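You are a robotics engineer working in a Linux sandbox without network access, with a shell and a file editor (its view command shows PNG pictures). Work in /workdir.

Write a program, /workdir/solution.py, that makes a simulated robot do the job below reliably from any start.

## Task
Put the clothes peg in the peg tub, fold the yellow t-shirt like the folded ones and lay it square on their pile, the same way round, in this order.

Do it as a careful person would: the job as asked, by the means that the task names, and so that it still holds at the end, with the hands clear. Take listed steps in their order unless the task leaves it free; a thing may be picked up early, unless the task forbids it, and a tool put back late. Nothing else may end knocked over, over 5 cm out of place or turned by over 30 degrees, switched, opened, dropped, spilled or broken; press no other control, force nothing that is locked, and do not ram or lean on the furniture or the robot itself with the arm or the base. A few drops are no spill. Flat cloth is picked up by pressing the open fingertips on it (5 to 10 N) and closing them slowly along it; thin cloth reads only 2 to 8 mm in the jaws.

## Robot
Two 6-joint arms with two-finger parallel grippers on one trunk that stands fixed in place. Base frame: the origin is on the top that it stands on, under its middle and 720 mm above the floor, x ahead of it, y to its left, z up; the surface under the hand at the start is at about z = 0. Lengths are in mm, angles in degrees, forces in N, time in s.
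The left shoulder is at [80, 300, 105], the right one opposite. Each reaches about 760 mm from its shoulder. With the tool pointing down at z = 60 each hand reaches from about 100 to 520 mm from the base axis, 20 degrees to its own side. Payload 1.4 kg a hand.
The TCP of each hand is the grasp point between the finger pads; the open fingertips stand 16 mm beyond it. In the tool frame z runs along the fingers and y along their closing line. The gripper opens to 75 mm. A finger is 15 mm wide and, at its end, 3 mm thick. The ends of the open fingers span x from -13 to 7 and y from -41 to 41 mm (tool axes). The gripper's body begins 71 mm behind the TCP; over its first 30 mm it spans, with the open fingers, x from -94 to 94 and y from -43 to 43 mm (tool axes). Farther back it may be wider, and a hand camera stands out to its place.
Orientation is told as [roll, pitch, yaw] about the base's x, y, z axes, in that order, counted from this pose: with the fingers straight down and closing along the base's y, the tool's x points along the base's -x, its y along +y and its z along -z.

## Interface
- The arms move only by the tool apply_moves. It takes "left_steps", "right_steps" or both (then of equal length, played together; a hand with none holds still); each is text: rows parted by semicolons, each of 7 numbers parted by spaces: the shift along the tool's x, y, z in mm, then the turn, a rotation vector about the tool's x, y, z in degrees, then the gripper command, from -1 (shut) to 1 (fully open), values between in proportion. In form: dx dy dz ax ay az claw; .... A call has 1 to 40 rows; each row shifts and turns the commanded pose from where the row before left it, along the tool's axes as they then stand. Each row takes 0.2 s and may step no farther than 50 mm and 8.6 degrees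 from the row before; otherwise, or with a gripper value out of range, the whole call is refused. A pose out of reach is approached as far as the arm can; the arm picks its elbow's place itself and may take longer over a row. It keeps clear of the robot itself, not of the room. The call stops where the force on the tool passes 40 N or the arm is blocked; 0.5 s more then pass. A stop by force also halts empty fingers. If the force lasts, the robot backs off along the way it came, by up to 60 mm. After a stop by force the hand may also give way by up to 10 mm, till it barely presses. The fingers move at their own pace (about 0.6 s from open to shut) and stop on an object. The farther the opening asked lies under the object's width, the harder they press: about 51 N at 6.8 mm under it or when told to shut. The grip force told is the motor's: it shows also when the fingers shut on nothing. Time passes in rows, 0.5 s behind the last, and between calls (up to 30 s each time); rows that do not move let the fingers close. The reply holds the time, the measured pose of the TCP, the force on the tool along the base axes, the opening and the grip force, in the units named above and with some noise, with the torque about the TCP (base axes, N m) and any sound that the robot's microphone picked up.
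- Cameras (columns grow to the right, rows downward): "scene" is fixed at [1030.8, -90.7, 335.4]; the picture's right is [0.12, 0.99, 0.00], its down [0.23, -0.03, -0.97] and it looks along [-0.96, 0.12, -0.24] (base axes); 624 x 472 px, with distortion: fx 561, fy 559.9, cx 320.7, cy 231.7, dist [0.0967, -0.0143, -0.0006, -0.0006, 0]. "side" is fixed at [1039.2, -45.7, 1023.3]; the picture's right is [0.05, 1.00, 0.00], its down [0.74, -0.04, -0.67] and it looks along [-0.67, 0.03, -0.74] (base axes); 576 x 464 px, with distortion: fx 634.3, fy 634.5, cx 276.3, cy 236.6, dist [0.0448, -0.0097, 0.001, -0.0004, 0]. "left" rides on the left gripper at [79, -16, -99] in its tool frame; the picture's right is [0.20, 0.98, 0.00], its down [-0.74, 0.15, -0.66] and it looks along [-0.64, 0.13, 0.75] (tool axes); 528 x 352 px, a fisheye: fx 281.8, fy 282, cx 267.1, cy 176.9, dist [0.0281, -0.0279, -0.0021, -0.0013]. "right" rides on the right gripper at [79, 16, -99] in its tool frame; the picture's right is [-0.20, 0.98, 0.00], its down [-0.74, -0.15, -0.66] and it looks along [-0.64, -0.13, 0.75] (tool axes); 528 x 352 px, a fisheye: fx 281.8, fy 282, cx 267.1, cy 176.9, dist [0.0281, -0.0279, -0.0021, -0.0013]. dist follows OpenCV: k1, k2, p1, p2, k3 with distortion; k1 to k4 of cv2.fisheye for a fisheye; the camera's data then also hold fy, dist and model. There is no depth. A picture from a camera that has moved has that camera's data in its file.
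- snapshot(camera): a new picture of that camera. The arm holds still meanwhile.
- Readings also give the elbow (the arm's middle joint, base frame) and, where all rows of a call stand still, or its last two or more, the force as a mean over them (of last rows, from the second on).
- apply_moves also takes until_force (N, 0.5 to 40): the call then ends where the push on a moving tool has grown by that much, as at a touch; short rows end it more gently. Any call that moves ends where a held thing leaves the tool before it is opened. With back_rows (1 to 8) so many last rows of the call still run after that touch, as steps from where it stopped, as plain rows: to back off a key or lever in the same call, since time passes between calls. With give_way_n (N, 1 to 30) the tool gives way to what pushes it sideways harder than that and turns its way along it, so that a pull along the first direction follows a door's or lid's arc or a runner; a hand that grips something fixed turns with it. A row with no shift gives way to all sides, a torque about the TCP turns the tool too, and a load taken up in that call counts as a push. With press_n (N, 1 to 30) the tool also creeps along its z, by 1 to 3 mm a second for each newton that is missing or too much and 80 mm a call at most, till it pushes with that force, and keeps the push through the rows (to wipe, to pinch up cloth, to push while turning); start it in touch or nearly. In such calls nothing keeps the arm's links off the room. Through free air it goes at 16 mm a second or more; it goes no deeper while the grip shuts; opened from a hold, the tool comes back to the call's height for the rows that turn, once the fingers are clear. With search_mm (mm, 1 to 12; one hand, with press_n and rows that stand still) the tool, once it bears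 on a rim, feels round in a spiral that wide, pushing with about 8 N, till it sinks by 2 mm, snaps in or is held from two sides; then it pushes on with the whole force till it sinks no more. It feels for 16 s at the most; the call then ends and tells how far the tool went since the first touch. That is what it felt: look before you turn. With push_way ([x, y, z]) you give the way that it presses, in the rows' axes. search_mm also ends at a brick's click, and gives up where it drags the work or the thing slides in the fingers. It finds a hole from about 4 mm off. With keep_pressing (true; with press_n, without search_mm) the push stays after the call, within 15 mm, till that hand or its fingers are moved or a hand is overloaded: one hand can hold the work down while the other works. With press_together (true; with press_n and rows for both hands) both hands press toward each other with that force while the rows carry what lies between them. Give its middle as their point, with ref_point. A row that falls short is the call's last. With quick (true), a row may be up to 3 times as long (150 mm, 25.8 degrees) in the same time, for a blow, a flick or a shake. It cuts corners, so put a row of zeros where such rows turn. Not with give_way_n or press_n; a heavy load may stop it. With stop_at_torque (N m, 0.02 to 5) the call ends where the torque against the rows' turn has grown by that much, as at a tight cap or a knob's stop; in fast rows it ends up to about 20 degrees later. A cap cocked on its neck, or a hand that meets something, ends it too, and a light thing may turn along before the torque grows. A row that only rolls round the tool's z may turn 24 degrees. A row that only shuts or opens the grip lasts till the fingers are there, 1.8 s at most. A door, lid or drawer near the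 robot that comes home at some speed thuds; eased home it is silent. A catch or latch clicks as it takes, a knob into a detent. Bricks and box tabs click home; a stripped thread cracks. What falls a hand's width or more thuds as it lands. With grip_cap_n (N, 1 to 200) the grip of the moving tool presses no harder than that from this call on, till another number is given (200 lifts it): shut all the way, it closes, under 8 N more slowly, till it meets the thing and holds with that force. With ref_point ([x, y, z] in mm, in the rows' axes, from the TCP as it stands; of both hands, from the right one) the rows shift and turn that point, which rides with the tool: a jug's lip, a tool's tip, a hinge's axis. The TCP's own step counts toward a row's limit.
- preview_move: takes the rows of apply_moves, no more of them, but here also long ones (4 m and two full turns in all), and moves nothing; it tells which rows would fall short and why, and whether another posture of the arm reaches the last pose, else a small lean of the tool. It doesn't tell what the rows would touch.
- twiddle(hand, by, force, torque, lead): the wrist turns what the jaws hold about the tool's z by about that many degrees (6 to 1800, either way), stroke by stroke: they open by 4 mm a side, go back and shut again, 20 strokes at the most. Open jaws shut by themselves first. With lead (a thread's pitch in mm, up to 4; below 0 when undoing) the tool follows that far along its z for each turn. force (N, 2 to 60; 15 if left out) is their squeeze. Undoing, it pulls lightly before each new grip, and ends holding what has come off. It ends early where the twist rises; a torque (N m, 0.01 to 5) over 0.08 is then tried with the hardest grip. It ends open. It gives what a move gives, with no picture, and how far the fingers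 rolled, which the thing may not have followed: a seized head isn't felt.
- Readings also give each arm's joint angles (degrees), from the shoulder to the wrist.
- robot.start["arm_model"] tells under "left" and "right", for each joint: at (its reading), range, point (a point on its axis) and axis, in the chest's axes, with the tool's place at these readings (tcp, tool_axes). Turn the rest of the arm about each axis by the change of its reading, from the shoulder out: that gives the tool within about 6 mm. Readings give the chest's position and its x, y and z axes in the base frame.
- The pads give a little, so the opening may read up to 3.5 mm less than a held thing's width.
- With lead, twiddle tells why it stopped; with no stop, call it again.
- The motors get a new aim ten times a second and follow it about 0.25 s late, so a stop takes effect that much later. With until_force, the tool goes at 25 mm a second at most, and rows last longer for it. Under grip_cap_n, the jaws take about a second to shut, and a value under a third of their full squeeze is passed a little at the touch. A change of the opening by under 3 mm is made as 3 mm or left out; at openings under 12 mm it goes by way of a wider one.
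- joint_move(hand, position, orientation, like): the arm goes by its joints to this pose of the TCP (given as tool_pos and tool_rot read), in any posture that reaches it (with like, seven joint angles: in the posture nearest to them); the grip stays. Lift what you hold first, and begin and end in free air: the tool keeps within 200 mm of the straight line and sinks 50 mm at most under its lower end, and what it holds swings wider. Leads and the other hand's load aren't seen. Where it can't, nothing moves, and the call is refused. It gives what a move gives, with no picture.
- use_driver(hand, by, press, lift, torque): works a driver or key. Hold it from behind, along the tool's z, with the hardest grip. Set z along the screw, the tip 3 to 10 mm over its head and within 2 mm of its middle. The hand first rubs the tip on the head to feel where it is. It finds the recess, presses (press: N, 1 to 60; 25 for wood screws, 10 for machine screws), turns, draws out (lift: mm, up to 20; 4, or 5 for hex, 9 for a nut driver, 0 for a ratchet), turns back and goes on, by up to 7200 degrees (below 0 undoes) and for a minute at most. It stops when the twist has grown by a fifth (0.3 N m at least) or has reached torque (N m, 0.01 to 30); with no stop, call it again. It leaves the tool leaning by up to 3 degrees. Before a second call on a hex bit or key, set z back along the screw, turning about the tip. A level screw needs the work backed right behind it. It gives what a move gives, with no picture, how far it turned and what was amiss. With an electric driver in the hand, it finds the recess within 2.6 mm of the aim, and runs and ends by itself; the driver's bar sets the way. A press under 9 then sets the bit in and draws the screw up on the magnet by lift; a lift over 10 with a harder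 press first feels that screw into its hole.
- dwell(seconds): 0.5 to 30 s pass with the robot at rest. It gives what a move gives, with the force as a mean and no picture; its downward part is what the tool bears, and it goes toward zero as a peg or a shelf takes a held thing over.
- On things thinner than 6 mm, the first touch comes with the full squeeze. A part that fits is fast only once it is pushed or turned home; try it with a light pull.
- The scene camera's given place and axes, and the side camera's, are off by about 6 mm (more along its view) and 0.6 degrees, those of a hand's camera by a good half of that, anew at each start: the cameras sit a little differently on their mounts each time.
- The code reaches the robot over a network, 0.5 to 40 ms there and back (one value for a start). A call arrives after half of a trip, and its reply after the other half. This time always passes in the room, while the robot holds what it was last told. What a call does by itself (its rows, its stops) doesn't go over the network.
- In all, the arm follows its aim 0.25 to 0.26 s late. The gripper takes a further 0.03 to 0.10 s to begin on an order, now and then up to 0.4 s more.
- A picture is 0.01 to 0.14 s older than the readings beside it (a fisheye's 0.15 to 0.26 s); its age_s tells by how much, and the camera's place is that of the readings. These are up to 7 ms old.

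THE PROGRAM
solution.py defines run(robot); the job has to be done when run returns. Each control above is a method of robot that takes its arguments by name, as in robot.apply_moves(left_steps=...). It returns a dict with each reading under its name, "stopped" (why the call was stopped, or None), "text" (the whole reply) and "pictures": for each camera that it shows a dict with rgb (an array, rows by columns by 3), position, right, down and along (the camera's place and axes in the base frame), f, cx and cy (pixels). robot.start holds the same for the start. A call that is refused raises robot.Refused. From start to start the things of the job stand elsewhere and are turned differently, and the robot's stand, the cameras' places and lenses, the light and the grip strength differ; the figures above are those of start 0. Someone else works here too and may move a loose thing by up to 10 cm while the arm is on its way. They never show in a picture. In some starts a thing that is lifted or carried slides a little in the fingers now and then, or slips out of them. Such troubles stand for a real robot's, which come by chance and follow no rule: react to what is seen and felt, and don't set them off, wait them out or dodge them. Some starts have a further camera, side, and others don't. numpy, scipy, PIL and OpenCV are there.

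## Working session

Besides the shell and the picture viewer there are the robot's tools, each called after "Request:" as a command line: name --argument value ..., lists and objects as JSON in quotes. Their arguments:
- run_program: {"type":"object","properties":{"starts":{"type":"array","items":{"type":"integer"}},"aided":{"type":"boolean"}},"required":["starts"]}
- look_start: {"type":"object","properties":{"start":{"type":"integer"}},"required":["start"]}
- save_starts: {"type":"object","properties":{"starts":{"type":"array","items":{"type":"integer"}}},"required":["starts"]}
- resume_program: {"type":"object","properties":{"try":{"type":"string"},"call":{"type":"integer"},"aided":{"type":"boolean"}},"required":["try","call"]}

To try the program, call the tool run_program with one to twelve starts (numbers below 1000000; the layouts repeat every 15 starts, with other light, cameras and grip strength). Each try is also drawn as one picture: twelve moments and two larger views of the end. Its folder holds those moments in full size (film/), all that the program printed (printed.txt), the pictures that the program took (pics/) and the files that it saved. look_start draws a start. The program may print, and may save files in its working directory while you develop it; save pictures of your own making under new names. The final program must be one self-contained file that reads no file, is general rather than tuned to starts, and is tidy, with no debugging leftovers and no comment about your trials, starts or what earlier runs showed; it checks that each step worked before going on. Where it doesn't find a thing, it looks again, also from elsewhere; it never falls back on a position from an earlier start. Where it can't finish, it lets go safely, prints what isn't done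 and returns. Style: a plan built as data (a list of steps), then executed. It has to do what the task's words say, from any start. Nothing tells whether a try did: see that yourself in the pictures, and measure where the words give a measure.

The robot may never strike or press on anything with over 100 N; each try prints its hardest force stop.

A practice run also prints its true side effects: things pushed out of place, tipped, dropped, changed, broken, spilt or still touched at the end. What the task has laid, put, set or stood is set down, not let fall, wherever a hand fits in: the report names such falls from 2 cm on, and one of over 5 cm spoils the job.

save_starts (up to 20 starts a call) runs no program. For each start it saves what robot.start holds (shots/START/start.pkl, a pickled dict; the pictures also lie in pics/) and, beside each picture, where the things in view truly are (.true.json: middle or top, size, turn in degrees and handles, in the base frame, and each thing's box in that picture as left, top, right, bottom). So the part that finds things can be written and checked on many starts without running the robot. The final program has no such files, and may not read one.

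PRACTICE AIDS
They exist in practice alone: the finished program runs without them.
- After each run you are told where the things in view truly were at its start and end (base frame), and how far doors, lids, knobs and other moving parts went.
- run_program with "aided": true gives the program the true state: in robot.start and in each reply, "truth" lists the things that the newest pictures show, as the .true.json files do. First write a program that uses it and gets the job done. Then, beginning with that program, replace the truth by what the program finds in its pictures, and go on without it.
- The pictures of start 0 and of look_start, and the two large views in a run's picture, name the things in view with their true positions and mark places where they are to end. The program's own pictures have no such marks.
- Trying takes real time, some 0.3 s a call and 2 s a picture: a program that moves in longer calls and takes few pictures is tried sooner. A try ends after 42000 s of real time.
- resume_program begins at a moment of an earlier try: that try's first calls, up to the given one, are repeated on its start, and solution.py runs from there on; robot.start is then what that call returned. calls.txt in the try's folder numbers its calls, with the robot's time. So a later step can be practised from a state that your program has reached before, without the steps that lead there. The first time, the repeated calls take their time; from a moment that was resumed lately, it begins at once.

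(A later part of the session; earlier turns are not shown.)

Request:
run_program --starts '[120,121,122,123,124,125,126,128,129,130,132,133]' --aided true

```text
start 120: the program ran to its end; ended at 220 s after 177 calls; force stops 0; side effects: none; picture: runs/045_start120/film.png
truly, at the start (base frame, mm): clothes peg middle [438.0, -93.0, 9.0], turned 17.0 degrees; tub top [285.0, -222.0, 4.0], turned 76.0 degrees; yellow t-shirt middle [300.0, 235.0, 26.0], its own corners (two of the hem, then the upper outer ends) [[351.0, 266.0, 6.0], [332.0, 216.0, 2.0], [285.0, 267.0, 1.0], [324.0, 91.0, 7.0]], the middle of its top edge [266.0, 191.0, 2.0], 21% lying open; peg tub middle [285.0, -222.0, 25.0], turned 76.0 degrees; price sign middle [363.0, -535.0, 48.0], turned 90.0 degrees; coin plate middle [415.0, -535.0, 38.0], turned 90.0 degrees; parts block middle [383.0, -535.0, 24.0], turned 90.0 degrees; centre rod middle [310.0, -535.0, 70.0], turned 90.0 degrees; chute plate middle [475.0, -535.0, 35.0], turned 90.0 degrees; dosing wheel middle [213.0, -535.0, 21.0], turned 90.0 degrees; folded yellow t-shirt middle [216.0, 572.0, 31.0], turned 102.0 degrees; folded yellow t-shirt middle [222.0, 584.0, 52.0], turned 101.0 degrees; folded yellow t-shirt middle [220.0, 579.0, 10.0], turned 99.0 degrees; coin box middle [392.0, -661.0, 51.0], turned 105.0 degrees; domed lid middle [248.0, -665.0, 24.0], turned 90.0 degrees
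truly, at the end (base frame, mm): clothes peg middle [483.0, -305.0, 13.0], turned 1.0 degrees; tub top [488.0, -304.0, 4.0], turned 90.0 degrees; yellow t-shirt middle [263.0, 39.0, 12.0], its own corners (two of the hem, then the upper outer ends) [[353.0, 54.0, 2.0], [247.0, 264.0, 2.0], [395.0, 201.0, 2.0], [269.0, -253.0, 1.0]], the middle of its top edge [335.0, -74.0, 2.0], 40% lying open; peg tub middle [488.0, -304.0, 25.0], turned 90.0 degrees; centre rod middle [310.0, -535.0, 70.0], turned 90.0 degrees; price sign middle [363.0, -535.0, 48.0], turned 90.0 degrees
truly, parts that move: window handle turns from 0 (shut) to 90 (open) degrees: 0 at the start, 0 to 0 on the way, 0 at the end
Trying again: a move was cut short (stopped in row 18 (left hand): the arm was blocked (arm near the other arm); the commanded pose is now the measured one).

start 121: the program ran to its end; ended at 202 s after 164 calls; force stops 0; side effects: none; picture: runs/045_start121/film.png
truly, at the start (base frame, mm): clothes peg middle [396.0, -100.0, 9.0], turned 107.0 degrees; tub top [283.0, -115.0, 4.0], turned -83.0 degrees; yellow t-shirt middle [275.0, 207.0, 26.0], its own corners (two of the hem, then the upper outer ends) [[329.0, 232.0, 6.0], [304.0, 184.0, 2.0], [264.0, 240.0, 1.0], [281.0, 61.0, 7.0]], the middle of its top edge [236.0, 167.0, 2.0], 20% lying open; peg tub middle [283.0, -115.0, 25.0], turned -83.0 degrees; folded yellow t-shirt middle [253.0, 509.0, 31.0], turned 116.0 degrees; folded yellow t-shirt middle [256.0, 515.0, 52.0], turned 115.0 degrees; folded yellow t-shirt middle [255.0, 517.0, 10.0], turned 113.0 degrees; chute plate middle [425.0, -585.0, 35.0], turned 90.0 degrees; coin plate middle [365.0, -585.0, 38.0],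 turned 90.0 degrees; price sign middle [313.0, -585.0, 48.0], turned 90.0 degrees; parts block middle [333.0, -585.0, 24.0], turned 90.0 degrees; centre rod middle [260.0, -585.0, 70.0], turned 90.0 degrees; dosing wheel middle [163.0, -585.0, 21.0], turned 90.0 degrees; coin box middle [342.0, -711.0, 51.0], turned 105.0 degrees
truly, at the end (base frame, mm): clothes peg middle [435.0, -351.0, 13.0], turned -1.0 degrees; tub top [432.0, -351.0, 4.0], turned -90.0 degrees; yellow t-shirt middle [367.0, 19.0, 1.0], its own corners (two of the hem, then the upper outer ends) [[245.0, -169.0, 14.0], [287.0, 161.0, 9.0], [466.0, 153.0, 15.0], [503.0, -221.0, -4.0]], the middle of its top edge [501.0, 39.0, -74.0], 64% lying open; peg tub middle [432.0, -351.0, 25.0], turned -90.0 degrees; folded yellow t-shirt middle [256.0, 515.0, 52.0], turned 115.0 degrees; folded yellow t-shirt middle [253.0, 509.0, 31.0], turned 116.0 degrees
Trying again: a move was cut short (stopped in row 19 (left hand): the arm was blocked (arm near the other arm); the commanded pose is now the measured one).
Trying again: a move was cut short (stopped in row 20 (left hand): the arm was blocked (arm near the other arm); the commanded pose is now the measured one).

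start 122: the program ran to its end; ended at 218 s after 179 calls; force stops 0; side effects: none; picture: runs/045_start122/film.png
truly, at the start (base frame, mm): clothes peg middle [441.0, -139.0, 9.0], turned -84.0 degrees; tub top [193.0, -6.0, 4.0], turned 173.0 degrees; yellow t-shirt middle [290.0, 246.0, 26.0], its own corners (two of the hem, then the upper outer ends) [[342.0, 276.0, 6.0], [322.0, 226.0, 2.0], [276.0, 278.0, 1.0], [310.0, 102.0, 7.0]], the middle of its top edge [255.0, 203.0, 2.0], 20% lying open; price sign middle [363.0, -535.0, 48.0], turned 90.0 degrees; coin plate middle [415.0, -535.0, 38.0], turned 90.0 degrees; parts block middle [383.0, -535.0, 24.0], turned 90.0 degrees; chute plate middle [475.0, -535.0, 35.0], turned 90.0 degrees; centre rod middle [310.0, -535.0, 70.0], turned 90.0 degrees; folded yellow t-shirt middle [237.0, 533.0, 52.0], turned 70.0 degrees; folded yellow t-shirt middle [232.0, 532.0, 31.0], turned 71.0 degrees; folded yellow t-shirt middle [239.0, 534.0, 10.0], turned 68.0 degrees; dosing wheel middle [213.0, -535.0, 21.0], turned 90.0 degrees; peg tub middle [193.0, -6.0, 25.0], turned 173.0 degrees; coin box middle [392.0, -661.0, 51.0], turned 105.0 degrees; domed lid middle [248.0, -665.0, 24.0], turned 90.0 degrees
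truly, at the end (base frame, mm): clothes peg middle [477.0, -292.0, 13.0], turned -91.0 degrees; tub top [479.0, -293.0, 4.0], turned 180.0 degrees; yellow t-shirt middle [244.0, 6.0, 13.0], its own corners (two of the hem, then the upper outer ends) [[276.0, -247.0, 2.0], [377.0, -1.0, 5.0], [249.0, 303.0, 10.0], [222.0, -213.0, 2.0]], the middle of its top edge [163.0, 47.0, 2.0], 38% lying open; peg tub middle [479.0, -293.0, 25.0], turned 180.0 degrees; centre rod middle [310.0, -535.0, 70.0], turned 90.0 degrees; price sign middle [363.0, -535.0, 48.0], turned 90.0 degrees
truly, parts that move: window handle turns from 0 (shut) to 90 (open) degrees: 0 at the start, 0 to 0 on the way, 0 at the end
Trying again: a move was cut short (stopped in row 8 (right hand): the held thing left the tool; the commanded pose is now the measured one).

start 123: the program ran to its end; ended at 221 s after 177 calls; force stops 0; side effects: none; picture: runs/045_start123/film.png
truly, at the start (base frame, mm): clothes peg middle [292.0, -249.0, 9.0], turned -141.0 degrees; tub top [304.0, -72.0, 4.0], turned 103.0 degrees; yellow t-shirt middle [313.0, 272.0, 26.0], its own corners (two of the hem, then the upper outer ends) [[365.0, 302.0, 6.0], [345.0, 252.0, 2.0], [300.0, 304.0, 1.0], [333.0, 128.0, 7.0]], the middle of its top edge [278.0, 229.0, 2.0], 20% lying open; price sign middle [363.0, -535.0, 48.0], turned 90.0 degrees; coin plate middle [415.0, -535.0, 38.0], turned 90.0 degrees; parts block middle [383.0, -535.0, 24.0], turned 90.0 degrees; chute plate middle [475.0, -535.0, 35.0], turned 90.0 degrees; centre rod middle [310.0, -535.0, 70.0], turned 90.0 degrees; peg tub middle [304.0, -72.0, 25.0], turned 103.0 degrees; folded yellow t-shirt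 middle [198.0, 532.0, 52.0], turned 85.0 degrees; folded yellow t-shirt middle [194.0, 530.0, 31.0], turned 86.0 degrees; dosing wheel middle [213.0, -535.0, 21.0], turned 90.0 degrees; folded yellow t-shirt middle [200.0, 538.0, 10.0], turned 83.0 degrees; coin box middle [392.0, -661.0, 51.0], turned 105.0 degrees; domed lid middle [248.0, -665.0, 24.0], turned 90.0 degrees
truly, at the end (base frame, mm): clothes peg middle [493.0, -301.0, 13.0], turned 180.0 degrees; tub top [489.0, -302.0, 4.0], turned 90.0 degrees; yellow t-shirt middle [263.0, 44.0, 11.0], its own corners (two of the hem, then the upper outer ends) [[377.0, 59.0, 18.0], [251.0, 318.0, 2.0], [365.0, 181.0, 1.0], [254.0, -240.0, 9.0]], the middle of its top edge [336.0, -86.0, 2.0], 43% lying open; peg tub middle [489.0, -302.0, 25.0], turned 90.0 degrees; centre rod middle [310.0, -535.0, 70.0], turned 90.0 degrees; price sign middle [363.0, -535.0, 48.0], turned 90.0 degrees
truly, parts that move: window handle turns from 0 (shut) to 90 (open) degrees: 0 at the start, 0 to 0 on the way, 0 at the end

start 124: the program ran to its end; ended at 209 s after 169 calls; force stops 0; side effects: none; picture: runs/045_start124/film.png
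truly, at the start (base frame, mm): clothes peg middle [330.0, -42.0, 9.0], turned 71.0 degrees; tub top [459.0, -180.0, 4.0], turned 176.0 degrees; yellow t-shirt middle [303.0, 218.0, 26.0], its own corners (two of the hem, then the upper outer ends) [[353.0, 251.0, 6.0], [335.0, 200.0, 2.0], [287.0, 249.0, 1.0], [331.0, 75.0, 7.0]], the middle of its top edge [270.0, 173.0, 2.0], 20% lying open; peg tub middle [459.0, -180.0, 25.0], turned 176.0 degrees; price sign middle [363.0, -535.0, 48.0], turned 90.0 degrees; coin plate middle [415.0, -535.0, 38.0], turned 90.0 degrees; parts block middle [383.0, -535.0, 24.0], turned 90.0 degrees; chute plate middle [475.0, -535.0, 35.0], turned 90.0 degrees; centre rod middle [310.0, -535.0, 70.0], turned 90.0 degrees; dosing wheel middle [213.0, -535.0, 21.0], turned 90.0 degrees; folded yellow t-shirt middle [244.0, 624.0, 52.0], turned 60.0 degrees; folded yellow t-shirt middle [238.0, 619.0, 31.0], turned 61.0 degrees; coin box middle [392.0, -661.0, 51.0], turned 105.0 degrees; folded yellow t-shirt middle [246.0, 622.0, 10.0], turned 58.0 degrees; domed lid middle [248.0, -665.0, 24.0], turned 90.0 degrees
truly, at the end (base frame, mm): clothes peg middle [490.0, -301.0, 13.0], turned 2.0 degrees; tub top [487.0, -305.0, 4.0], turned -179.0 degrees; yellow t-shirt middle [303.0, 39.0, 6.0], its own corners (two of the hem, then the upper outer ends) [[527.0, -138.0, 2.0], [558.0, 193.0, -3.0], [208.0, 170.0, 5.0], [142.0, -197.0, 9.0]], the middle of its top edge [200.0, 67.0, 15.0], 79% lying open; peg tub middle [487.0, -305.0, 25.0], turned -179.0 degrees; centre rod middle [310.0, -535.0, 70.0], turned 90.0 degrees; price sign middle [363.0, -535.0, 48.0], turned 90.0 degrees
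truly, parts that move: window handle turns from 0 (shut) to 90 (open) degrees: 0 at the start, 0 to 0 on the way, 0 at the end
Trying again: a move was cut short (stopped in row 19 (left hand): the arm was blocked (arm near the other arm); the commanded pose is now the measured one).
Trying again: a move was cut short (stopped in row 1 (left hand): the arm was blocked (arm near the other arm); the commanded pose is now the measured one).

start 125: the program ran to its end; ended at 207 s after 173 calls; force stops 0; side effects: none; picture: runs/045_start125/film.png
truly, at the start (base frame, mm): clothes peg middle [381.0, -64.0, 9.0], turned -85.0 degrees; tub top [251.0, -104.0, 4.0], turned -49.0 degrees; yellow t-shirt middle [300.0, 264.0, 26.0], its own corners (two of the hem, then the upper outer ends) [[357.0, 282.0, 6.0], [326.0, 238.0, 2.0], [294.0, 299.0, 1.0], [287.0, 119.0, 7.0]], the middle of its top edge [256.0, 230.0, 2.0], 20% lying open; price sign middle [363.0, -535.0, 48.0], turned 90.0 degrees; coin plate middle [415.0, -535.0, 38.0], turned 90.0 degrees; parts block middle [383.0, -535.0, 24.0], turned 90.0 degrees; centre rod middle [310.0, -535.0, 70.0], turned 90.0 degrees; peg tub middle [251.0, -104.0, 25.0], turned -49.0 degrees; chute plate middle [475.0, -535.0, 35.0], turned 90.0 degrees; dosing wheel middle [213.0, -535.0, 21.0], turned 90.0 degrees; folded yellow t-shirt middle [211.0, 564.0, 31.0], turned 121.0 degrees; folded yellow t-shirt middle [213.0, 570.0, 52.0], turned 120.0 degrees; folded yellow t-shirt middle [213.0, 572.0, 10.0], turned 118.0 degrees; coin box middle [392.0, -661.0, 51.0], turned 105.0 degrees; domed lid middle [248.0, -665.0, 24.0], turned 90.0 degrees
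truly, at the end (base frame, mm): clothes peg middle [488.0, -304.0, 13.0], turned 180.0 degrees; tub top [484.0, -302.0, 4.0], turned -90.0 degrees; yellow t-shirt middle [286.0, 69.0, 12.0], its own corners (two of the hem, then the upper outer ends) [[257.0, 134.0, 5.0], [239.0, 287.0, 12.0], [426.0, 183.0, 1.0], [249.0, -170.0, 12.0]], the middle of its top edge [387.0, -77.0, 3.0], 53% lying open; peg tub middle [484.0, -302.0, 25.0], turned -90.0 degrees; centre rod middle [310.0, -535.0, 70.0], turned 90.0 degrees; price sign middle [363.0, -535.0, 48.0], turned 90.0 degrees
truly, parts that move: window handle turns from 0 (shut) to 90 (open) degrees: 0 at the start, 0 to 0 on the way, 0 at the end
Trying again: a move was cut short (stopped in row 1 (left hand): the arm was blocked (arm near the other arm); the commanded pose is now the measured one).

start 126: the program ran to its end; ended at 236 s after 194 calls; force stops 0; side effects: none; picture: runs/045_start126/film.png
truly, at the start (base frame, mm): clothes peg middle [397.0, -127.0, 9.0], turned 177.0 degrees; tub top [140.0, -86.0, 4.0], turned 65.0 degrees; yellow t-shirt middle [302.0, 233.0, 26.0], its own corners (two of the hem, then the upper outer ends) [[361.0, 239.0, 6.0], [322.0, 202.0, 2.0], [302.0, 268.0, 1.0], [260.0, 93.0, 7.0]], the middle of its top edge [252.0, 208.0, 2.0], 20% lying open; price sign middle [363.0, -535.0, 48.0], turned 90.0 degrees; coin plate middle [415.0, -535.0, 38.0], turned 90.0 degrees; folded yellow t-shirt middle [315.0, 529.0, 52.0], turned 81.0 degrees; folded yellow t-shirt middle [311.0, 531.0, 31.0], turned 82.0 degrees; parts block middle [383.0, -535.0, 24.0], turned 90.0 degrees; centre rod middle [310.0, -535.0, 70.0], turned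 90.0 degrees; chute plate middle [475.0, -535.0, 35.0], turned 90.0 degrees; folded yellow t-shirt middle [317.0, 538.0, 10.0], turned 80.0 degrees; dosing wheel middle [213.0, -535.0, 21.0], turned 90.0 degrees; peg tub middle [140.0, -86.0, 25.0], turned 65.0 degrees; coin box middle [392.0, -661.0, 51.0], turned 105.0 degrees; domed lid middle [248.0, -665.0, 24.0], turned 90.0 degrees
truly, at the end (base frame, mm): clothes peg middle [478.0, -302.0, 13.0], turned -91.0 degrees; tub top [477.0, -298.0, 4.0], turned 89.0 degrees; yellow t-shirt middle [280.0, 60.0, 11.0], its own corners (two of the hem, then the upper outer ends) [[328.0, 91.0, 2.0], [257.0, 276.0, 2.0], [438.0, 198.0, 2.0], [248.0, -222.0, 9.0]], the middle of its top edge [362.0, -70.0, 2.0], 46% lying open; peg tub middle [477.0, -298.0, 25.0], turned 89.0 degrees; centre rod middle [310.0, -535.0, 70.0], turned 90.0 degrees; folded yellow t-shirt middle [315.0, 529.0, 52.0], turned 81.0 degrees; price sign middle [363.0, -535.0, 48.0], turned 90.0 degrees
truly, parts that move: window handle turns from 0 (shut) to 90 (open) degrees: 0 at the start, 0 to 0 on the way, 0 at the end
Trying again: a move was cut short (stopped in row 1 (left hand): the arm was blocked (forearm on the other arm); the commanded pose is now the measured one).

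start 128: the program ran to its end; ended at 215 s after 174 calls; force stops 0; side effects: none; picture: runs/045_start128/film.png
truly, at the start (base frame, mm): clothes peg middle [486.0, -260.0, 9.0], turned 110.0 degrees; tub top [327.0, -165.0, 4.0], turned 27.0 degrees; yellow t-shirt middle [279.0, 263.0, 26.0], its own corners (two of the hem, then the upper outer ends) [[337.0, 276.0, 6.0], [303.0, 234.0, 2.0], [275.0, 297.0, 1.0], [254.0, 119.0, 7.0]], the middle of its top edge [232.0, 232.0, 2.0], 21% lying open; peg tub middle [327.0, -165.0, 25.0], turned 27.0 degrees; price sign middle [363.0, -535.0, 48.0], turned 90.0 degrees; coin plate middle [415.0, -535.0, 38.0], turned 90.0 degrees; parts block middle [383.0, -535.0, 24.0], turned 90.0 degrees; chute plate middle [475.0, -535.0, 35.0], turned 90.0 degrees; centre rod middle [310.0, -535.0, 70.0], turned 90.0 degrees; folded yellow t-shirt middle [264.0, 559.0, 52.0], turned 65.0 degrees; folded yellow t-shirt middle [259.0, 555.0, 31.0], turned 67.0 degrees; folded yellow t-shirt middle [266.0, 557.0, 10.0], turned 64.0 degrees; dosing wheel middle [213.0, -535.0, 21.0], turned 90.0 degrees; coin box middle [392.0, -661.0, 51.0], turned 105.0 degrees; domed lid middle [248.0, -665.0, 24.0], turned 90.0 degrees
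truly, at the end (base frame, mm): clothes peg middle [484.0, -298.0, 13.0], turned 180.0 degrees; tub top [488.0, -297.0, 4.0], turned 1.0 degrees; yellow t-shirt middle [272.0, 22.0, 9.0], its own corners (two of the hem, then the upper outer ends) [[231.0, 98.0, 2.0], [272.0, 290.0, 2.0], [464.0, 145.0, 6.0], [266.0, -246.0, 16.0]], the middle of its top edge [369.0, -125.0, 2.0], 52% lying open; peg tub middle [488.0, -297.0, 25.0], turned 1.0 degrees; centre rod middle [310.0, -535.0, 70.0], turned 90.0 degrees; price sign middle [363.0, -535.0, 48.0], turned 90.0 degrees
truly, parts that move: window handle turns from 0 (shut) to 90 (open) degrees: 0 at the start, 0 to 0 on the way, 0 at the end
Trying again: a move was cut short (stopped in row 1 (left hand): the arm was blocked (arm near the other arm); the commanded pose is now the measured one).

start 129: the program ran to its end; ended at 205 s after 170 calls; force stops 0; side effects: none; picture: runs/045_start129/film.png
truly, at the start (base frame, mm): clothes peg middle [426.0, -77.0, 9.0], turned 175.0 degrees; tub top [290.0, -122.0, 4.0], turned 69.0 degrees; yellow t-shirt middle [203.0, 168.0, 26.0], its own corners (two of the hem, then the upper outer ends) [[249.0, 207.0, 6.0], [238.0, 154.0, 2.0], [184.0, 197.0, 1.0], [248.0, 29.0, 7.0]], the middle of its top edge [176.0, 120.0, 2.0], 20% lying open; peg tub middle [290.0, -122.0, 25.0], turned 69.0 degrees; price sign middle [363.0, -535.0, 48.0], turned 90.0 degrees; coin plate middle [415.0, -535.0, 38.0], turned 90.0 degrees; parts block middle [383.0, -535.0, 24.0], turned 90.0 degrees; chute plate middle [475.0, -535.0, 35.0], turned 90.0 degrees; centre rod middle [310.0, -535.0, 70.0], turned 90.0 degrees; dosing wheel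 middle [213.0, -535.0, 21.0], turned 90.0 degrees; folded yellow t-shirt middle [295.0, 644.0, 31.0], turned 75.0 degrees; folded yellow t-shirt middle [301.0, 643.0, 52.0], turned 73.0 degrees; folded yellow t-shirt middle [302.0, 647.0, 10.0], turned 72.0 degrees; coin box middle [392.0, -661.0, 51.0], turned 105.0 degrees; domed lid middle [248.0, -665.0, 24.0], turned 90.0 degrees
truly, at the end (base frame, mm): clothes peg middle [483.0, -292.0, 13.0], turned -89.0 degrees; tub top [481.0, -292.0, 4.0], turned 90.0 degrees; yellow t-shirt middle [270.0, 65.0, 11.0], its own corners (two of the hem, then the upper outer ends) [[361.0, 75.0, 2.0], [257.0, 295.0, 1.0], [403.0, 218.0, 10.0], [235.0, -226.0, 6.0]], the middle of its top edge [345.0, -53.0, 2.0], 44% lying open; peg tub middle [481.0, -292.0, 25.0], turned 90.0 degrees; centre rod middle [310.0, -535.0, 70.0], turned 90.0 degrees; price sign middle [363.0, -535.0, 48.0], turned 90.0 degrees; coin plate middle [415.0, -535.0, 38.0], turned 90.0 degrees
truly, parts that move: window handle turns from 0 (shut) to 90 (open) degrees: 0 at the start, 0 to 0 on the way, 0 at the end
Trying again: a move was cut short (stopped in row 1 (left hand): the arm was blocked (arm near the other arm); the commanded pose is now the measured one).

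start 130: the program ran to its end; ended at 134 s after 110 calls; force stops 0; side effects: st tee on the floor; picture: runs/045_start130/film.png
truly, at the start (base frame, mm): clothes peg middle [374.0, -14.0, 9.0], turned 114.0 degrees; tub top [228.0, -201.0, 4.0], turned 34.0 degrees; yellow t-shirt middle [216.0, 217.0, 26.0], its own corners (two of the hem, then the upper outer ends) [[264.0, 251.0, 6.0], [249.0, 200.0, 2.0], [199.0, 247.0, 1.0], [250.0, 75.0, 7.0]], the middle of its top edge [185.0, 170.0, 2.0], 20% lying open; peg tub middle [228.0, -201.0, 25.0], turned 34.0 degrees; chute plate middle [375.0, -535.0, 35.0], turned 90.0 degrees; coin plate middle [315.0, -535.0, 38.0], turned 90.0 degrees; parts block middle [283.0, -535.0, 24.0], turned 90.0 degrees; price sign middle [263.0, -535.0, 48.0], turned 90.0 degrees; dosing wheel middle [113.0, -535.0, 21.0], turned 90.0 degrees; coin box middle [292.0, -661.0, 51.0], turned 105.0 degrees; folded yellow t-shirt middle [173.0, 626.0, 31.0], turned 88.0 degrees; folded yellow t-shirt middle [177.0, 630.0, 52.0], turned 87.0 degrees; folded yellow t-shirt middle [179.0, 634.0, 10.0], turned 86.0 degrees
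truly, at the end (base frame, mm): clothes peg middle [375.0, -302.0, 13.0], turned -1.0 degrees; tub top [377.0, -301.0, 4.0], turned -1.0 degrees; yellow t-shirt middle [429.0, -11.0, -701.0], its own corners (two of the hem, then the upper outer ends) [[374.0, -206.0, -713.0], [364.0, 92.0, -715.0], [414.0, 235.0, -718.0], [418.0, -235.0, -719.0]], the middle of its top edge [427.0, 26.0, -719.0], 27% lying open; peg tub middle [377.0, -301.0, 25.0], turned -1.0 degrees; price sign middle [263.0, -535.0, 48.0], turned 90.0 degrees
Trying again: a move was cut short (stopped in row 20 (left hand): the arm was blocked (arm near the other arm); the commanded pose is now the measured one).

start 132: the program ran to its end; ended at 211 s after 173 calls; force stops 0; side effects: none; picture: runs/045_start132/film.png
truly, at the start (base frame, mm): clothes peg middle [420.0, -144.0, 9.0], turned -140.0 degrees; tub top [239.0, -137.0, 4.0], turned 77.0 degrees; yellow t-shirt middle [257.0, 174.0, 26.0], its own corners (two of the hem, then the upper outer ends) [[303.0, 212.0, 6.0], [292.0, 160.0, 2.0], [238.0, 203.0, 1.0], [302.0, 35.0, 7.0]], the middle of its top edge [230.0, 126.0, 2.0], 20% lying open; peg tub middle [239.0, -137.0, 25.0], turned 77.0 degrees; price sign middle [363.0, -535.0, 48.0], turned 90.0 degrees; coin plate middle [415.0, -535.0, 38.0], turned 90.0 degrees; parts block middle [383.0, -535.0, 24.0], turned 90.0 degrees; centre rod middle [310.0, -535.0, 70.0], turned 90.0 degrees; chute plate middle [475.0, -535.0, 35.0], turned 90.0 degrees; dosing wheel middle [213.0, -535.0, 21.0], turned 90.0 degrees; folded yellow t-shirt middle [204.0, 546.0, 31.0], turned 112.0 degrees; folded yellow t-shirt middle [208.0, 552.0, 52.0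], turned 111.0 degrees; folded yellow t-shirt middle [207.0, 551.0, 10.0], turned 109.0 degrees; coin box middle [392.0, -661.0, 51.0], turned 105.0 degrees; domed lid middle [248.0, -665.0, 24.0], turned 90.0 degrees
truly, at the end (base frame, mm): clothes peg middle [485.0, -303.0, 13.0], turned -90.0 degrees; tub top [485.0, -306.0, 4.0], turned 91.0 degrees; yellow t-shirt middle [269.0, 10.0, 12.0], its own corners (two of the hem, then the upper outer ends) [[292.0, 63.0, 2.0], [249.0, 306.0, 7.0], [403.0, 116.0, 1.0], [307.0, -231.0, 10.0]], the middle of its top edge [326.0, -144.0, 2.0], 44% lying open; peg tub middle [485.0, -306.0, 25.0], turned 91.0 degrees; centre rod middle [310.0, -535.0, 70.0], turned 90.0 degrees; price sign middle [363.0, -535.0, 48.0], turned 90.0 degrees
truly, parts that move: window handle turns from 0 (shut) to 90 (open) degrees: 0 at the start, 0 to 0 on the way, 0 at the end
Trying again: a move was cut short (stopped in row 20 (left hand): the arm was blocked (arm near the other arm); the commanded pose is now the measured one).

start 133: the program ran to its end; ended at 213 s after 170 calls; force stops 0; side effects: none; picture: runs/045_start133/film.png
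truly, at the start (base frame, mm): clothes peg middle [417.0, -224.0, 9.0], turned -88.0 degrees; tub top [357.0, -58.0, 4.0], turned 11.0 degrees; yellow t-shirt middle [217.0, 256.0, 26.0], its own corners (two of the hem, then the upper outer ends) [[265.0, 293.0, 6.0], [251.0, 241.0, 2.0], [199.0, 286.0, 1.0], [257.0, 116.0, 7.0]], the middle of its top edge [189.0, 209.0, 2.0], 20% lying open; price sign middle [363.0, -535.0, 48.0], turned 90.0 degrees; coin plate middle [415.0, -535.0, 38.0], turned 90.0 degrees; parts block middle [383.0, -535.0, 24.0], turned 90.0 degrees; centre rod middle [310.0, -535.0, 70.0], turned 90.0 degrees; peg tub middle [357.0, -58.0, 25.0], turned 11.0 degrees; chute plate middle [475.0, -535.0, 35.0], turned 90.0 degrees; folded yellow t-shirt middle [341.0, 583.0, 31.0], turned 110.0 degrees; folded yellow t-shirt middle [345.0, 590.0, 52.0], turned 109.0 degrees; folded yellow t-shirt middle [343.0, 588.0, 10.0], turned 108.0 degrees; dosing wheel middle [213.0, -535.0, 21.0], turned 90.0 degrees; coin box middle [392.0, -661.0, 51.0], turned 105.0 degrees
truly, at the end (base frame, mm): clothes peg middle [479.0, -307.0, 13.0], turned -177.0 degrees; tub top [473.0, -305.0, 4.0], turned 0.0 degrees; yellow t-shirt middle [277.0, 1.0, 10.0], its own corners (two of the hem, then the upper outer ends) [[350.0, 77.0, 22.0], [244.0, 280.0, 2.0], [399.0, 119.0, 1.0], [268.0, -267.0, 15.0]], the middle of its top edge [374.0, -144.0, 2.0], 48% lying open; peg tub middle [473.0, -305.0, 25.0], turned 0.0 degrees; centre rod middle [310.0, -535.0, 70.0], turned 90.0 degrees
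truly, parts that move: window handle turns from 0 (shut) to 90 (open) degrees: 0 at the start, 0 to 0 on the way, 0 at the end
Trying again: a move was cut short (stopped in row 20 (right hand): the arm was blocked; the commanded pose is now the measured one).
```

```bash
cd /workdir; wc -l dev/src/*.py; cat dev/sum.sh; bash dev/sum.sh 045 120 121 122 123 | cut -c1-330
```

```text
  300 dev/src/a_geo.py
  210 dev/src/b_hands.py
  124 dev/src/c_calib.py
  176 dev/src/d_vision.py
  144 dev/src/e_shirt.py
  286 dev/src/f_job.py
  165 dev/src/g_spread.py
   85 dev/src/h_fold.py
   52 dev/src/i_pile.py
 1542 total
# sum.sh run starts... : short story of each try
r=$1; shift
for s in "$@"; do echo "-- $s"; python3 - /workdir/runs/${r}_start$s/log.txt <<'P'
import sys,re
out=[];last=None
for l in open(sys.argv[1]):
    l=l.rstrip()
    m=re.match(r'\[(\d+) (\d+)s (\d+)\+\S+ (\w+)',l)
    if m:
        n=m[4]; t=m[2],m[3]
        if n=='take_up' or (n in('fold_inward','fold_in_half','carry_over') and last=='nip'): out.append(n[:6]+':'+'/'.join(re.findall(r'op([\d.]+)',l)))
        elif n in('draw_on','lay_shoulders_first','fetch_corner') and n!=last: out.append(n[:9])
        if 'reach' in l or 'stopped' in l: out.append('!'+l.split('] ',1)[1][:110])
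        last=n
    elif l.startswith('fit'): out.append('\n  '+re.sub(r'\s+',' ',l).replace("'",''))
    elif l.startswith('=='): out.append(l[3:] if not re.search('look_round|pile$|peg|make_room',l) else '')
    elif l.strip(): out.append(l[:120] if not l.startswith(' ') else '')
print(' '.join(o for o in out if o),t)
P
done
-- 120
spread_shirt 
  fit face 1 hem None take_u:2.2 take_u:4.4 span 519 draw_on 
  fit face -1 hem ([455,80], -171, 332) dragged 25 take_u:3.0/1.9 span 325 draw_on !draw_on stopped in row 18 (left hand): the arm was blocked (arm near the other arm); the commanded pose is now RECOVER a move was cut short (stopped in row 18 (left hand): the arm was blocked (arm near the other arm); the commanded 
  fit face 1 hem ([209,17], -2, 318) take_u:4.2 take_u:3.4 span 541 draw_on 
  fit face 1 hem None take_u:2.5 take_u:5.6 span 558 draw_on 
  fit face 1 hem None FAILED Traceback (most recent call last): SystemError: enough ('2330', '220')
-- 121
spread_shirt 
  fit face 1 hem None take_u:2.2 take_u:4.8 span 508 draw_on 
  fit face 1 hem ([205,154], -6, 298) dragged 25 take_u:2.0/2.0 span 307 draw_on !draw_on left hand out of reach, approached as far as the arm can: row 18 (row 18: the arm would meet the other RECOVER a move was cut short (stopped in row 19 (left hand): the arm was blocked (arm near the other arm); the commanded 
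  fit face -1 hem None take_u:2.2 take_u:3.5 span 524 draw_on 
  fit face -1 hem ([411,80], -168, 331) dragged 25 take_u:2.0/2.0 span 341 draw_on !draw_on left hand out of reach, approached as far as the arm can: row 20 (row 20: the arm would meet the other RECOVER a move was cut short (stopped in row 20 (left hand): the arm was blocked (arm near the other arm); the commanded 
  fit face 1 hem ([215,2], 2, 340) FAILED Traceback (most recent call last): SystemError: enough ('2175', '202')
-- 122
spread_shirt 
  fit face 1 hem None take_u:2.3 take_u:3.4 span 526 draw_on 
  fit face 1 hem ([335,198], -157, 296) dragged 110 take_u:2.1/1.7 !stretch stopped in row 8 (right hand): the held thing left the tool; the commanded pose is now the measured on RECOVER a move was cut short (stopped in row 8 (right hand): the held thing left the tool; the commanded pose is now the 
  fit face 1 hem None take_u:2.9 take_u:2.3 span 513 draw_on 
  fit face 1 hem None take_u:2.3 take_u:2.3 span 555 draw_on 
  fit face 1 hem None FAILED Traceback (most recent call last): SystemError: enough ('2376', '218')
-- 123
spread_shirt 
  fit face 1 hem None take_u:2.2 take_u:2.4 span 536 draw_on 
  fit face 1 hem None take_u:2.4 take_u:2.2 span 567 draw_on 
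  fit face 1 hem None take_u:2.7 take_u:2.7 span 560 draw_on 
  fit face 1 hem None take_u:2.4 take_u:2.7 span 553 draw_on 
  fit face 1 hem None FAILED Traceback (most recent call last): SystemError: enough ('2291', '221')
```

```bash
cd /workdir; cat dev/src/g_spread.py; cat dev/x1.py
```

```text
# ---------------------------------------------------------------- spreading the shirt

HEM_X = 55.0  # the hem lies no nearer to the robot


def front(job, y=0.0):
    """The x of the table's front edge."""
    return np.interp(y, *job.table.corners()[1:3].T[::-1])


def pile_edge(job):
    """The y at which the pile begins."""
    return job.pile.corners()[:, 1].min()


def other(hand):
    return HANDS[1 - HANDS.index(hand)]


def corner_nip(job, hand, cloth, corner, depth=38.0):
    """A nip as near to a corner as the tub, the pile and the table's edge allow."""
    cramped = np.maximum(45 - job.clearance(cloth.rim), 0) + np.maximum(cloth.rim[:, 0] + 25 - front(job, corner[1]), 0)
    corner = cloth.rim[(np.linalg.norm(cloth.rim - corner, axis=1) + 10 * cramped).argmin()]
    inward = bearing(cloth.around(corner, 55) - corner)
    return Nip(corner, inward, handy(job, hand, corner, inward + 90, 180), depth)


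def take_up(job, **nips):
    """Nips the shirt and lifts it a little."""
    hands, stances = job.hands, job.nip(**nips)
    job.go(**{hand: [hands.aloft(hand, hands.tip(hand), 120, stances[hand][0])] for hand in nips}, holding=nips, **BRISK)


def fetch_corner(job, hand, cloth, corner):
    """One hand draws a corner to where the other one reaches it."""
    hands, goal = job.hands, np.array([min(390, front(job) - 70), job.middle / 2 - SIDE[hand] * 60])
    take_up(job, **{hand: corner_nip(job, hand, cloth, corner)})
    path = (goal + [-30, SIDE[hand] * 110], 170), (goal, 20)
    job.go(**{hand: [hands.aloft(hand, xy, z, hands.heading(hand)) for xy, z in path]}, holding=[hand], **BRISK)
    job.let_go([hand], away=(0, -20), opening=45)
    cloth = job.cloth()
    tips = cloth.tips()
    return cloth, tips[np.linalg.norm(tips - goal, axis=1).argmin()]


def take_far_end(job, holder):
    """One hand draws the shirt out into a band; the other one takes the band's end."""
    hands, side, taker = job.hands, SIDE[holder], other(holder)
    x, first = min(310, front(job) - 140), min(job.middle / 4 - side * 130, pile_edge(job) - 110)
    last = min(290, pile_edge(job)) if side > 0 else first - 390
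    path = (first + side * 70, 380), (first, 590), (first + side * 80, 520), (last, 600 - 0.9 * abs(last - first))
    job.go(**{holder: [hands.aloft(holder, (x, y), z, -side * 30) for y, z in path]}, holding=[holder], **BRISK)
    pictures = []
    for y in first + side * np.array([50, 220]):
        pictures.append(job.view(taker, np.array([x, y, 0]), 380, (0, -side * 50)))
        if patches(coloured(pictures, YELLOW, 3.0, job.pile)[0], 15000):
            break
    band = Cloth(pictures, job.table, job.pile)
    take_up(job, **{taker: corner_nip(job, taker, band, band.outermost(-side * 115), 30)})


def level_pair(job, x, y, z, span, heading=0.0):
    return tuple(job.hands.aloft(hand, (x, y + side * span / 2), z, -side * heading) for hand, side in SIDE.items())


def stretch(job, x, y, z, heading, step, give):
    """Draws the hands apart till the cloth holds them back; gives the span at which it is just taut."""
    hands = job.hands
    span = min(norm(hands.tip("left") - hands.tip("right")), 440)
    job.go_both([level_pair(job, 380, y, 320, span - 20, heading), level_pair(job, x, y, z, span - 10, heading)], holding=HANDS, **BRISK)
    for span in np.r_[span + step:640:step]:
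        job.go_both([level_pair(job, x, y, z, span, heading)], holding=HANDS, touching=True, speed=150)
        got = norm(hands.tip("left") - hands.tip("right"))
        if span - got > give:
            break
    return got - give / 3


def draw_on(job, y, span, length, far, headings, clear, dragged=25):
    """Hangs the shirt beyond the table's front edge and draws it on toward the robot.

    Its lower end, `length` under the hands, comes to lie at x = `far`, or else as near as the hands can bring it."""
    start, base = min(555, front(job) + 20), job.hands.arms["left"].base
    aside = min(abs(base[1] - span / 2 - side * y) for side in (1, -1))
    end = max(base[0] + np.sqrt(max(clear ** 2 - aside ** 2, 0)), HEM_X + 15)
    far = far or end + length
    xs = np.linspace(start - 100, end, 5)
    path = [(start, length + 55), (start, start + length - far - dragged),
            *zip(xs, np.maximum(xs + length - far - (dragged - 25) * np.linspace(0.8, 0, 5), 14)), (end, 14)]
    job.go_both([level_pair(job, x, y, z, span, np.interp(x, [end + 85, start], headings[::-1])) for x, z in path],
                holding=HANDS, quick=True, speed=220)


def lay_by_ends(job, cloth, holder, corner):
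    """Takes the shirt by two ends that lie far apart, and lays it down with the hem away from the robot."""
    y = min(25, pile_edge(job) - 305)
    if job.hands.arms[holder].radius(corner) > 540:
        cloth, corner = fetch_corner(job, other(holder), cloth, corner)
    job.go(**{other(holder): [Way(joints=ASIDE)]}, **FAST)
    take_up(job, **{holder: corner_nip(job, holder, cloth, corner)})
    take_far_end(job, holder)
    span = stretch(job, 350, y, 420, 0, 30, 26)
    if span < 460:
        job.go(**{holder: [Way(opening=OPEN), Way(), Way(joints=ASIDE)]}, **FAST)
        take_far_end(job, other(holder))
        span = stretch(job, 350, y, 420, 0, 30, 26)
    draw_on(job, y, span, 370, front(job) - 50, (0, 0), 185)
    job.let_go(away=(-5, 5), opening=36)


def lay_by_hem(job, cloth, hem, dragged=25):
    """Takes the shirt by the corners of its hem, lays it down with the collar away from the robot and folds them in."""
    hands = job.hands
    corners = sorted(hem.point(0, np.array([0.5, -0.5]) * hem.size[1]), key=lambda xy: -xy[1])
    take_up(job, **{hand: corner_nip(job, hand, cloth, corner, 34) for hand, corner in zip(HANDS, corners)})
    span = stretch(job, min(555, front(job) + 20), job.middle, LENGTH + 35, 95, 15, 15)
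    draw_on(job, job.middle, span, LENGTH - 15, None, (95, 135), 140, dragged)
    middle = (hands.tip("left") + hands.tip("right"))[:2] / 2
    job.shirt = Box(middle - [15, 0], 0.0, np.zeros(2))
    turn_in_corners(job, span / 2)


def turn_in_corners(job, out):
    """The hands take the corners that they hold over the creases, slantwise, so as not to pull at the sleeves."""
    radius = out - CREASE

    def pair(angle, z, beyond=0.0, **more):
        share = angle / 180
        along, across = 15 + 22 * share, CREASE + radius * unit(angle)[0] - beyond
        return tuple(Way(at_height(job.shirt.point(along, side * across), z),
                         swung(swung(tool_axes(-side * (135 + 45 * share)), -side * 90, 45 * share - 20), 180, 15 * share), **more)
                     for side in (1, -1))

    job.go_both([pair(45, 12 + 0.55 * radius), pair(90, 12 + 0.85 * radius), pair(135, 16 + 0.55 * radius), pair(180, 22)],
                holding=HANDS, speed=150)
    job.go_both([pair(180, 20, opening=24), pair(180, 24, 8), pair(180, 85, 5), pair(110, 160)], **BRISK)


def table_end(job, frame):
    """How far the table reaches along the shirt."""
    return (front(job, frame.middle[1]) - frame.middle[0]) / unit(frame.heading)[0]


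def spread_shirt(job):
    """A lay by two ends frees the hem; a lay by the hem spreads the rest."""
    laid = None
    for attempt in range(10):
        cloth = job.cloth()
        if laid == "hem" and cloth.face > 0:
            return
        hem = cloth.hem()
        try:
            if laid == "ends" and hem:
                laid = None
                lay_by_hem(job, cloth, hem)
                laid = "hem"
            else:
                holder, laid = "left" if laid == "hem" else "right", None
                lay_by_ends(job, cloth, holder, cloth.outermost(-90, 1))
                laid = "ends"
        except Trouble as trouble:
            job.recover(trouble)
    raise Trouble("the t-shirt couldn't be spread out")

SNAP=('fold_in_half','lay_on_pile','draw_on','turn_in')
LAY=np.array([(222,584),(256,515),(237,533),(198,532),(244,624),(213,570),(315,529),(285,341),(264,559),(301,643),(177,630),(290,500),(208,552),(345,590),(323,239)])
def layout(): return int(np.linalg.norm(LAY-np.array(next(t for n,t in THINGS.items() if n.startswith('folded'))['centre'][:2]),axis=1).argmin())
_hem=Cloth.hem; NL=[0]; MAXL=4
def hem(c):
    h=_hem(c); NL[0]+=1; say('fit face',c.face,'hem',h and (I(h.middle),round(h.heading),round(h.size[1])))
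    if NL[0]>MAXL: raise SystemError('enough')
    return h
Cloth.hem=hem
_rec=Robot.recover
def recover(job,t): say('RECOVER',t); _rec(job,t)
Robot.recover=recover
_fp=find_pack
def find_pack(job):
    c,p=_fp(job); o=p.outside(c.rim); say('pack',I(p.middle),round(p.heading),I(p.size),'out',I([o.min(),o.max()]),'badge',c.badge is not None and I(p.local(c.badge))); return c,p
def look(job):
    spot=at_height(job.pile.middle,job.pile.top)
    for off in ((0,0),(90,-150)): job.view('left',spot,330,off,opening=OPEN)
    job.overlook(); snap(job.hands)
    t=THINGS['yellow t-shirt']; say('end',{k:v for k,v in t.items() if k not in('box','name')})
_st=stretch
def stretch(job,*a):
    s=_st(job,*a); say('span',round(s)); job.hands.robot.snapshot(camera='scene'); return s
_lh=lay_by_hem
def lay_by_hem(job,c,h):
    save_state(job,'ends'); v=110 if layout() in (2,4,6,9,12) else 25; say('dragged',v); _lh(job,c,h,v)
_lp=lay_on_pile
def lay_on_pile(job):
    v=[(55,130),(90,130),(35,200)][layout()%3]; say('variant',v); _lp(job,*v)
```

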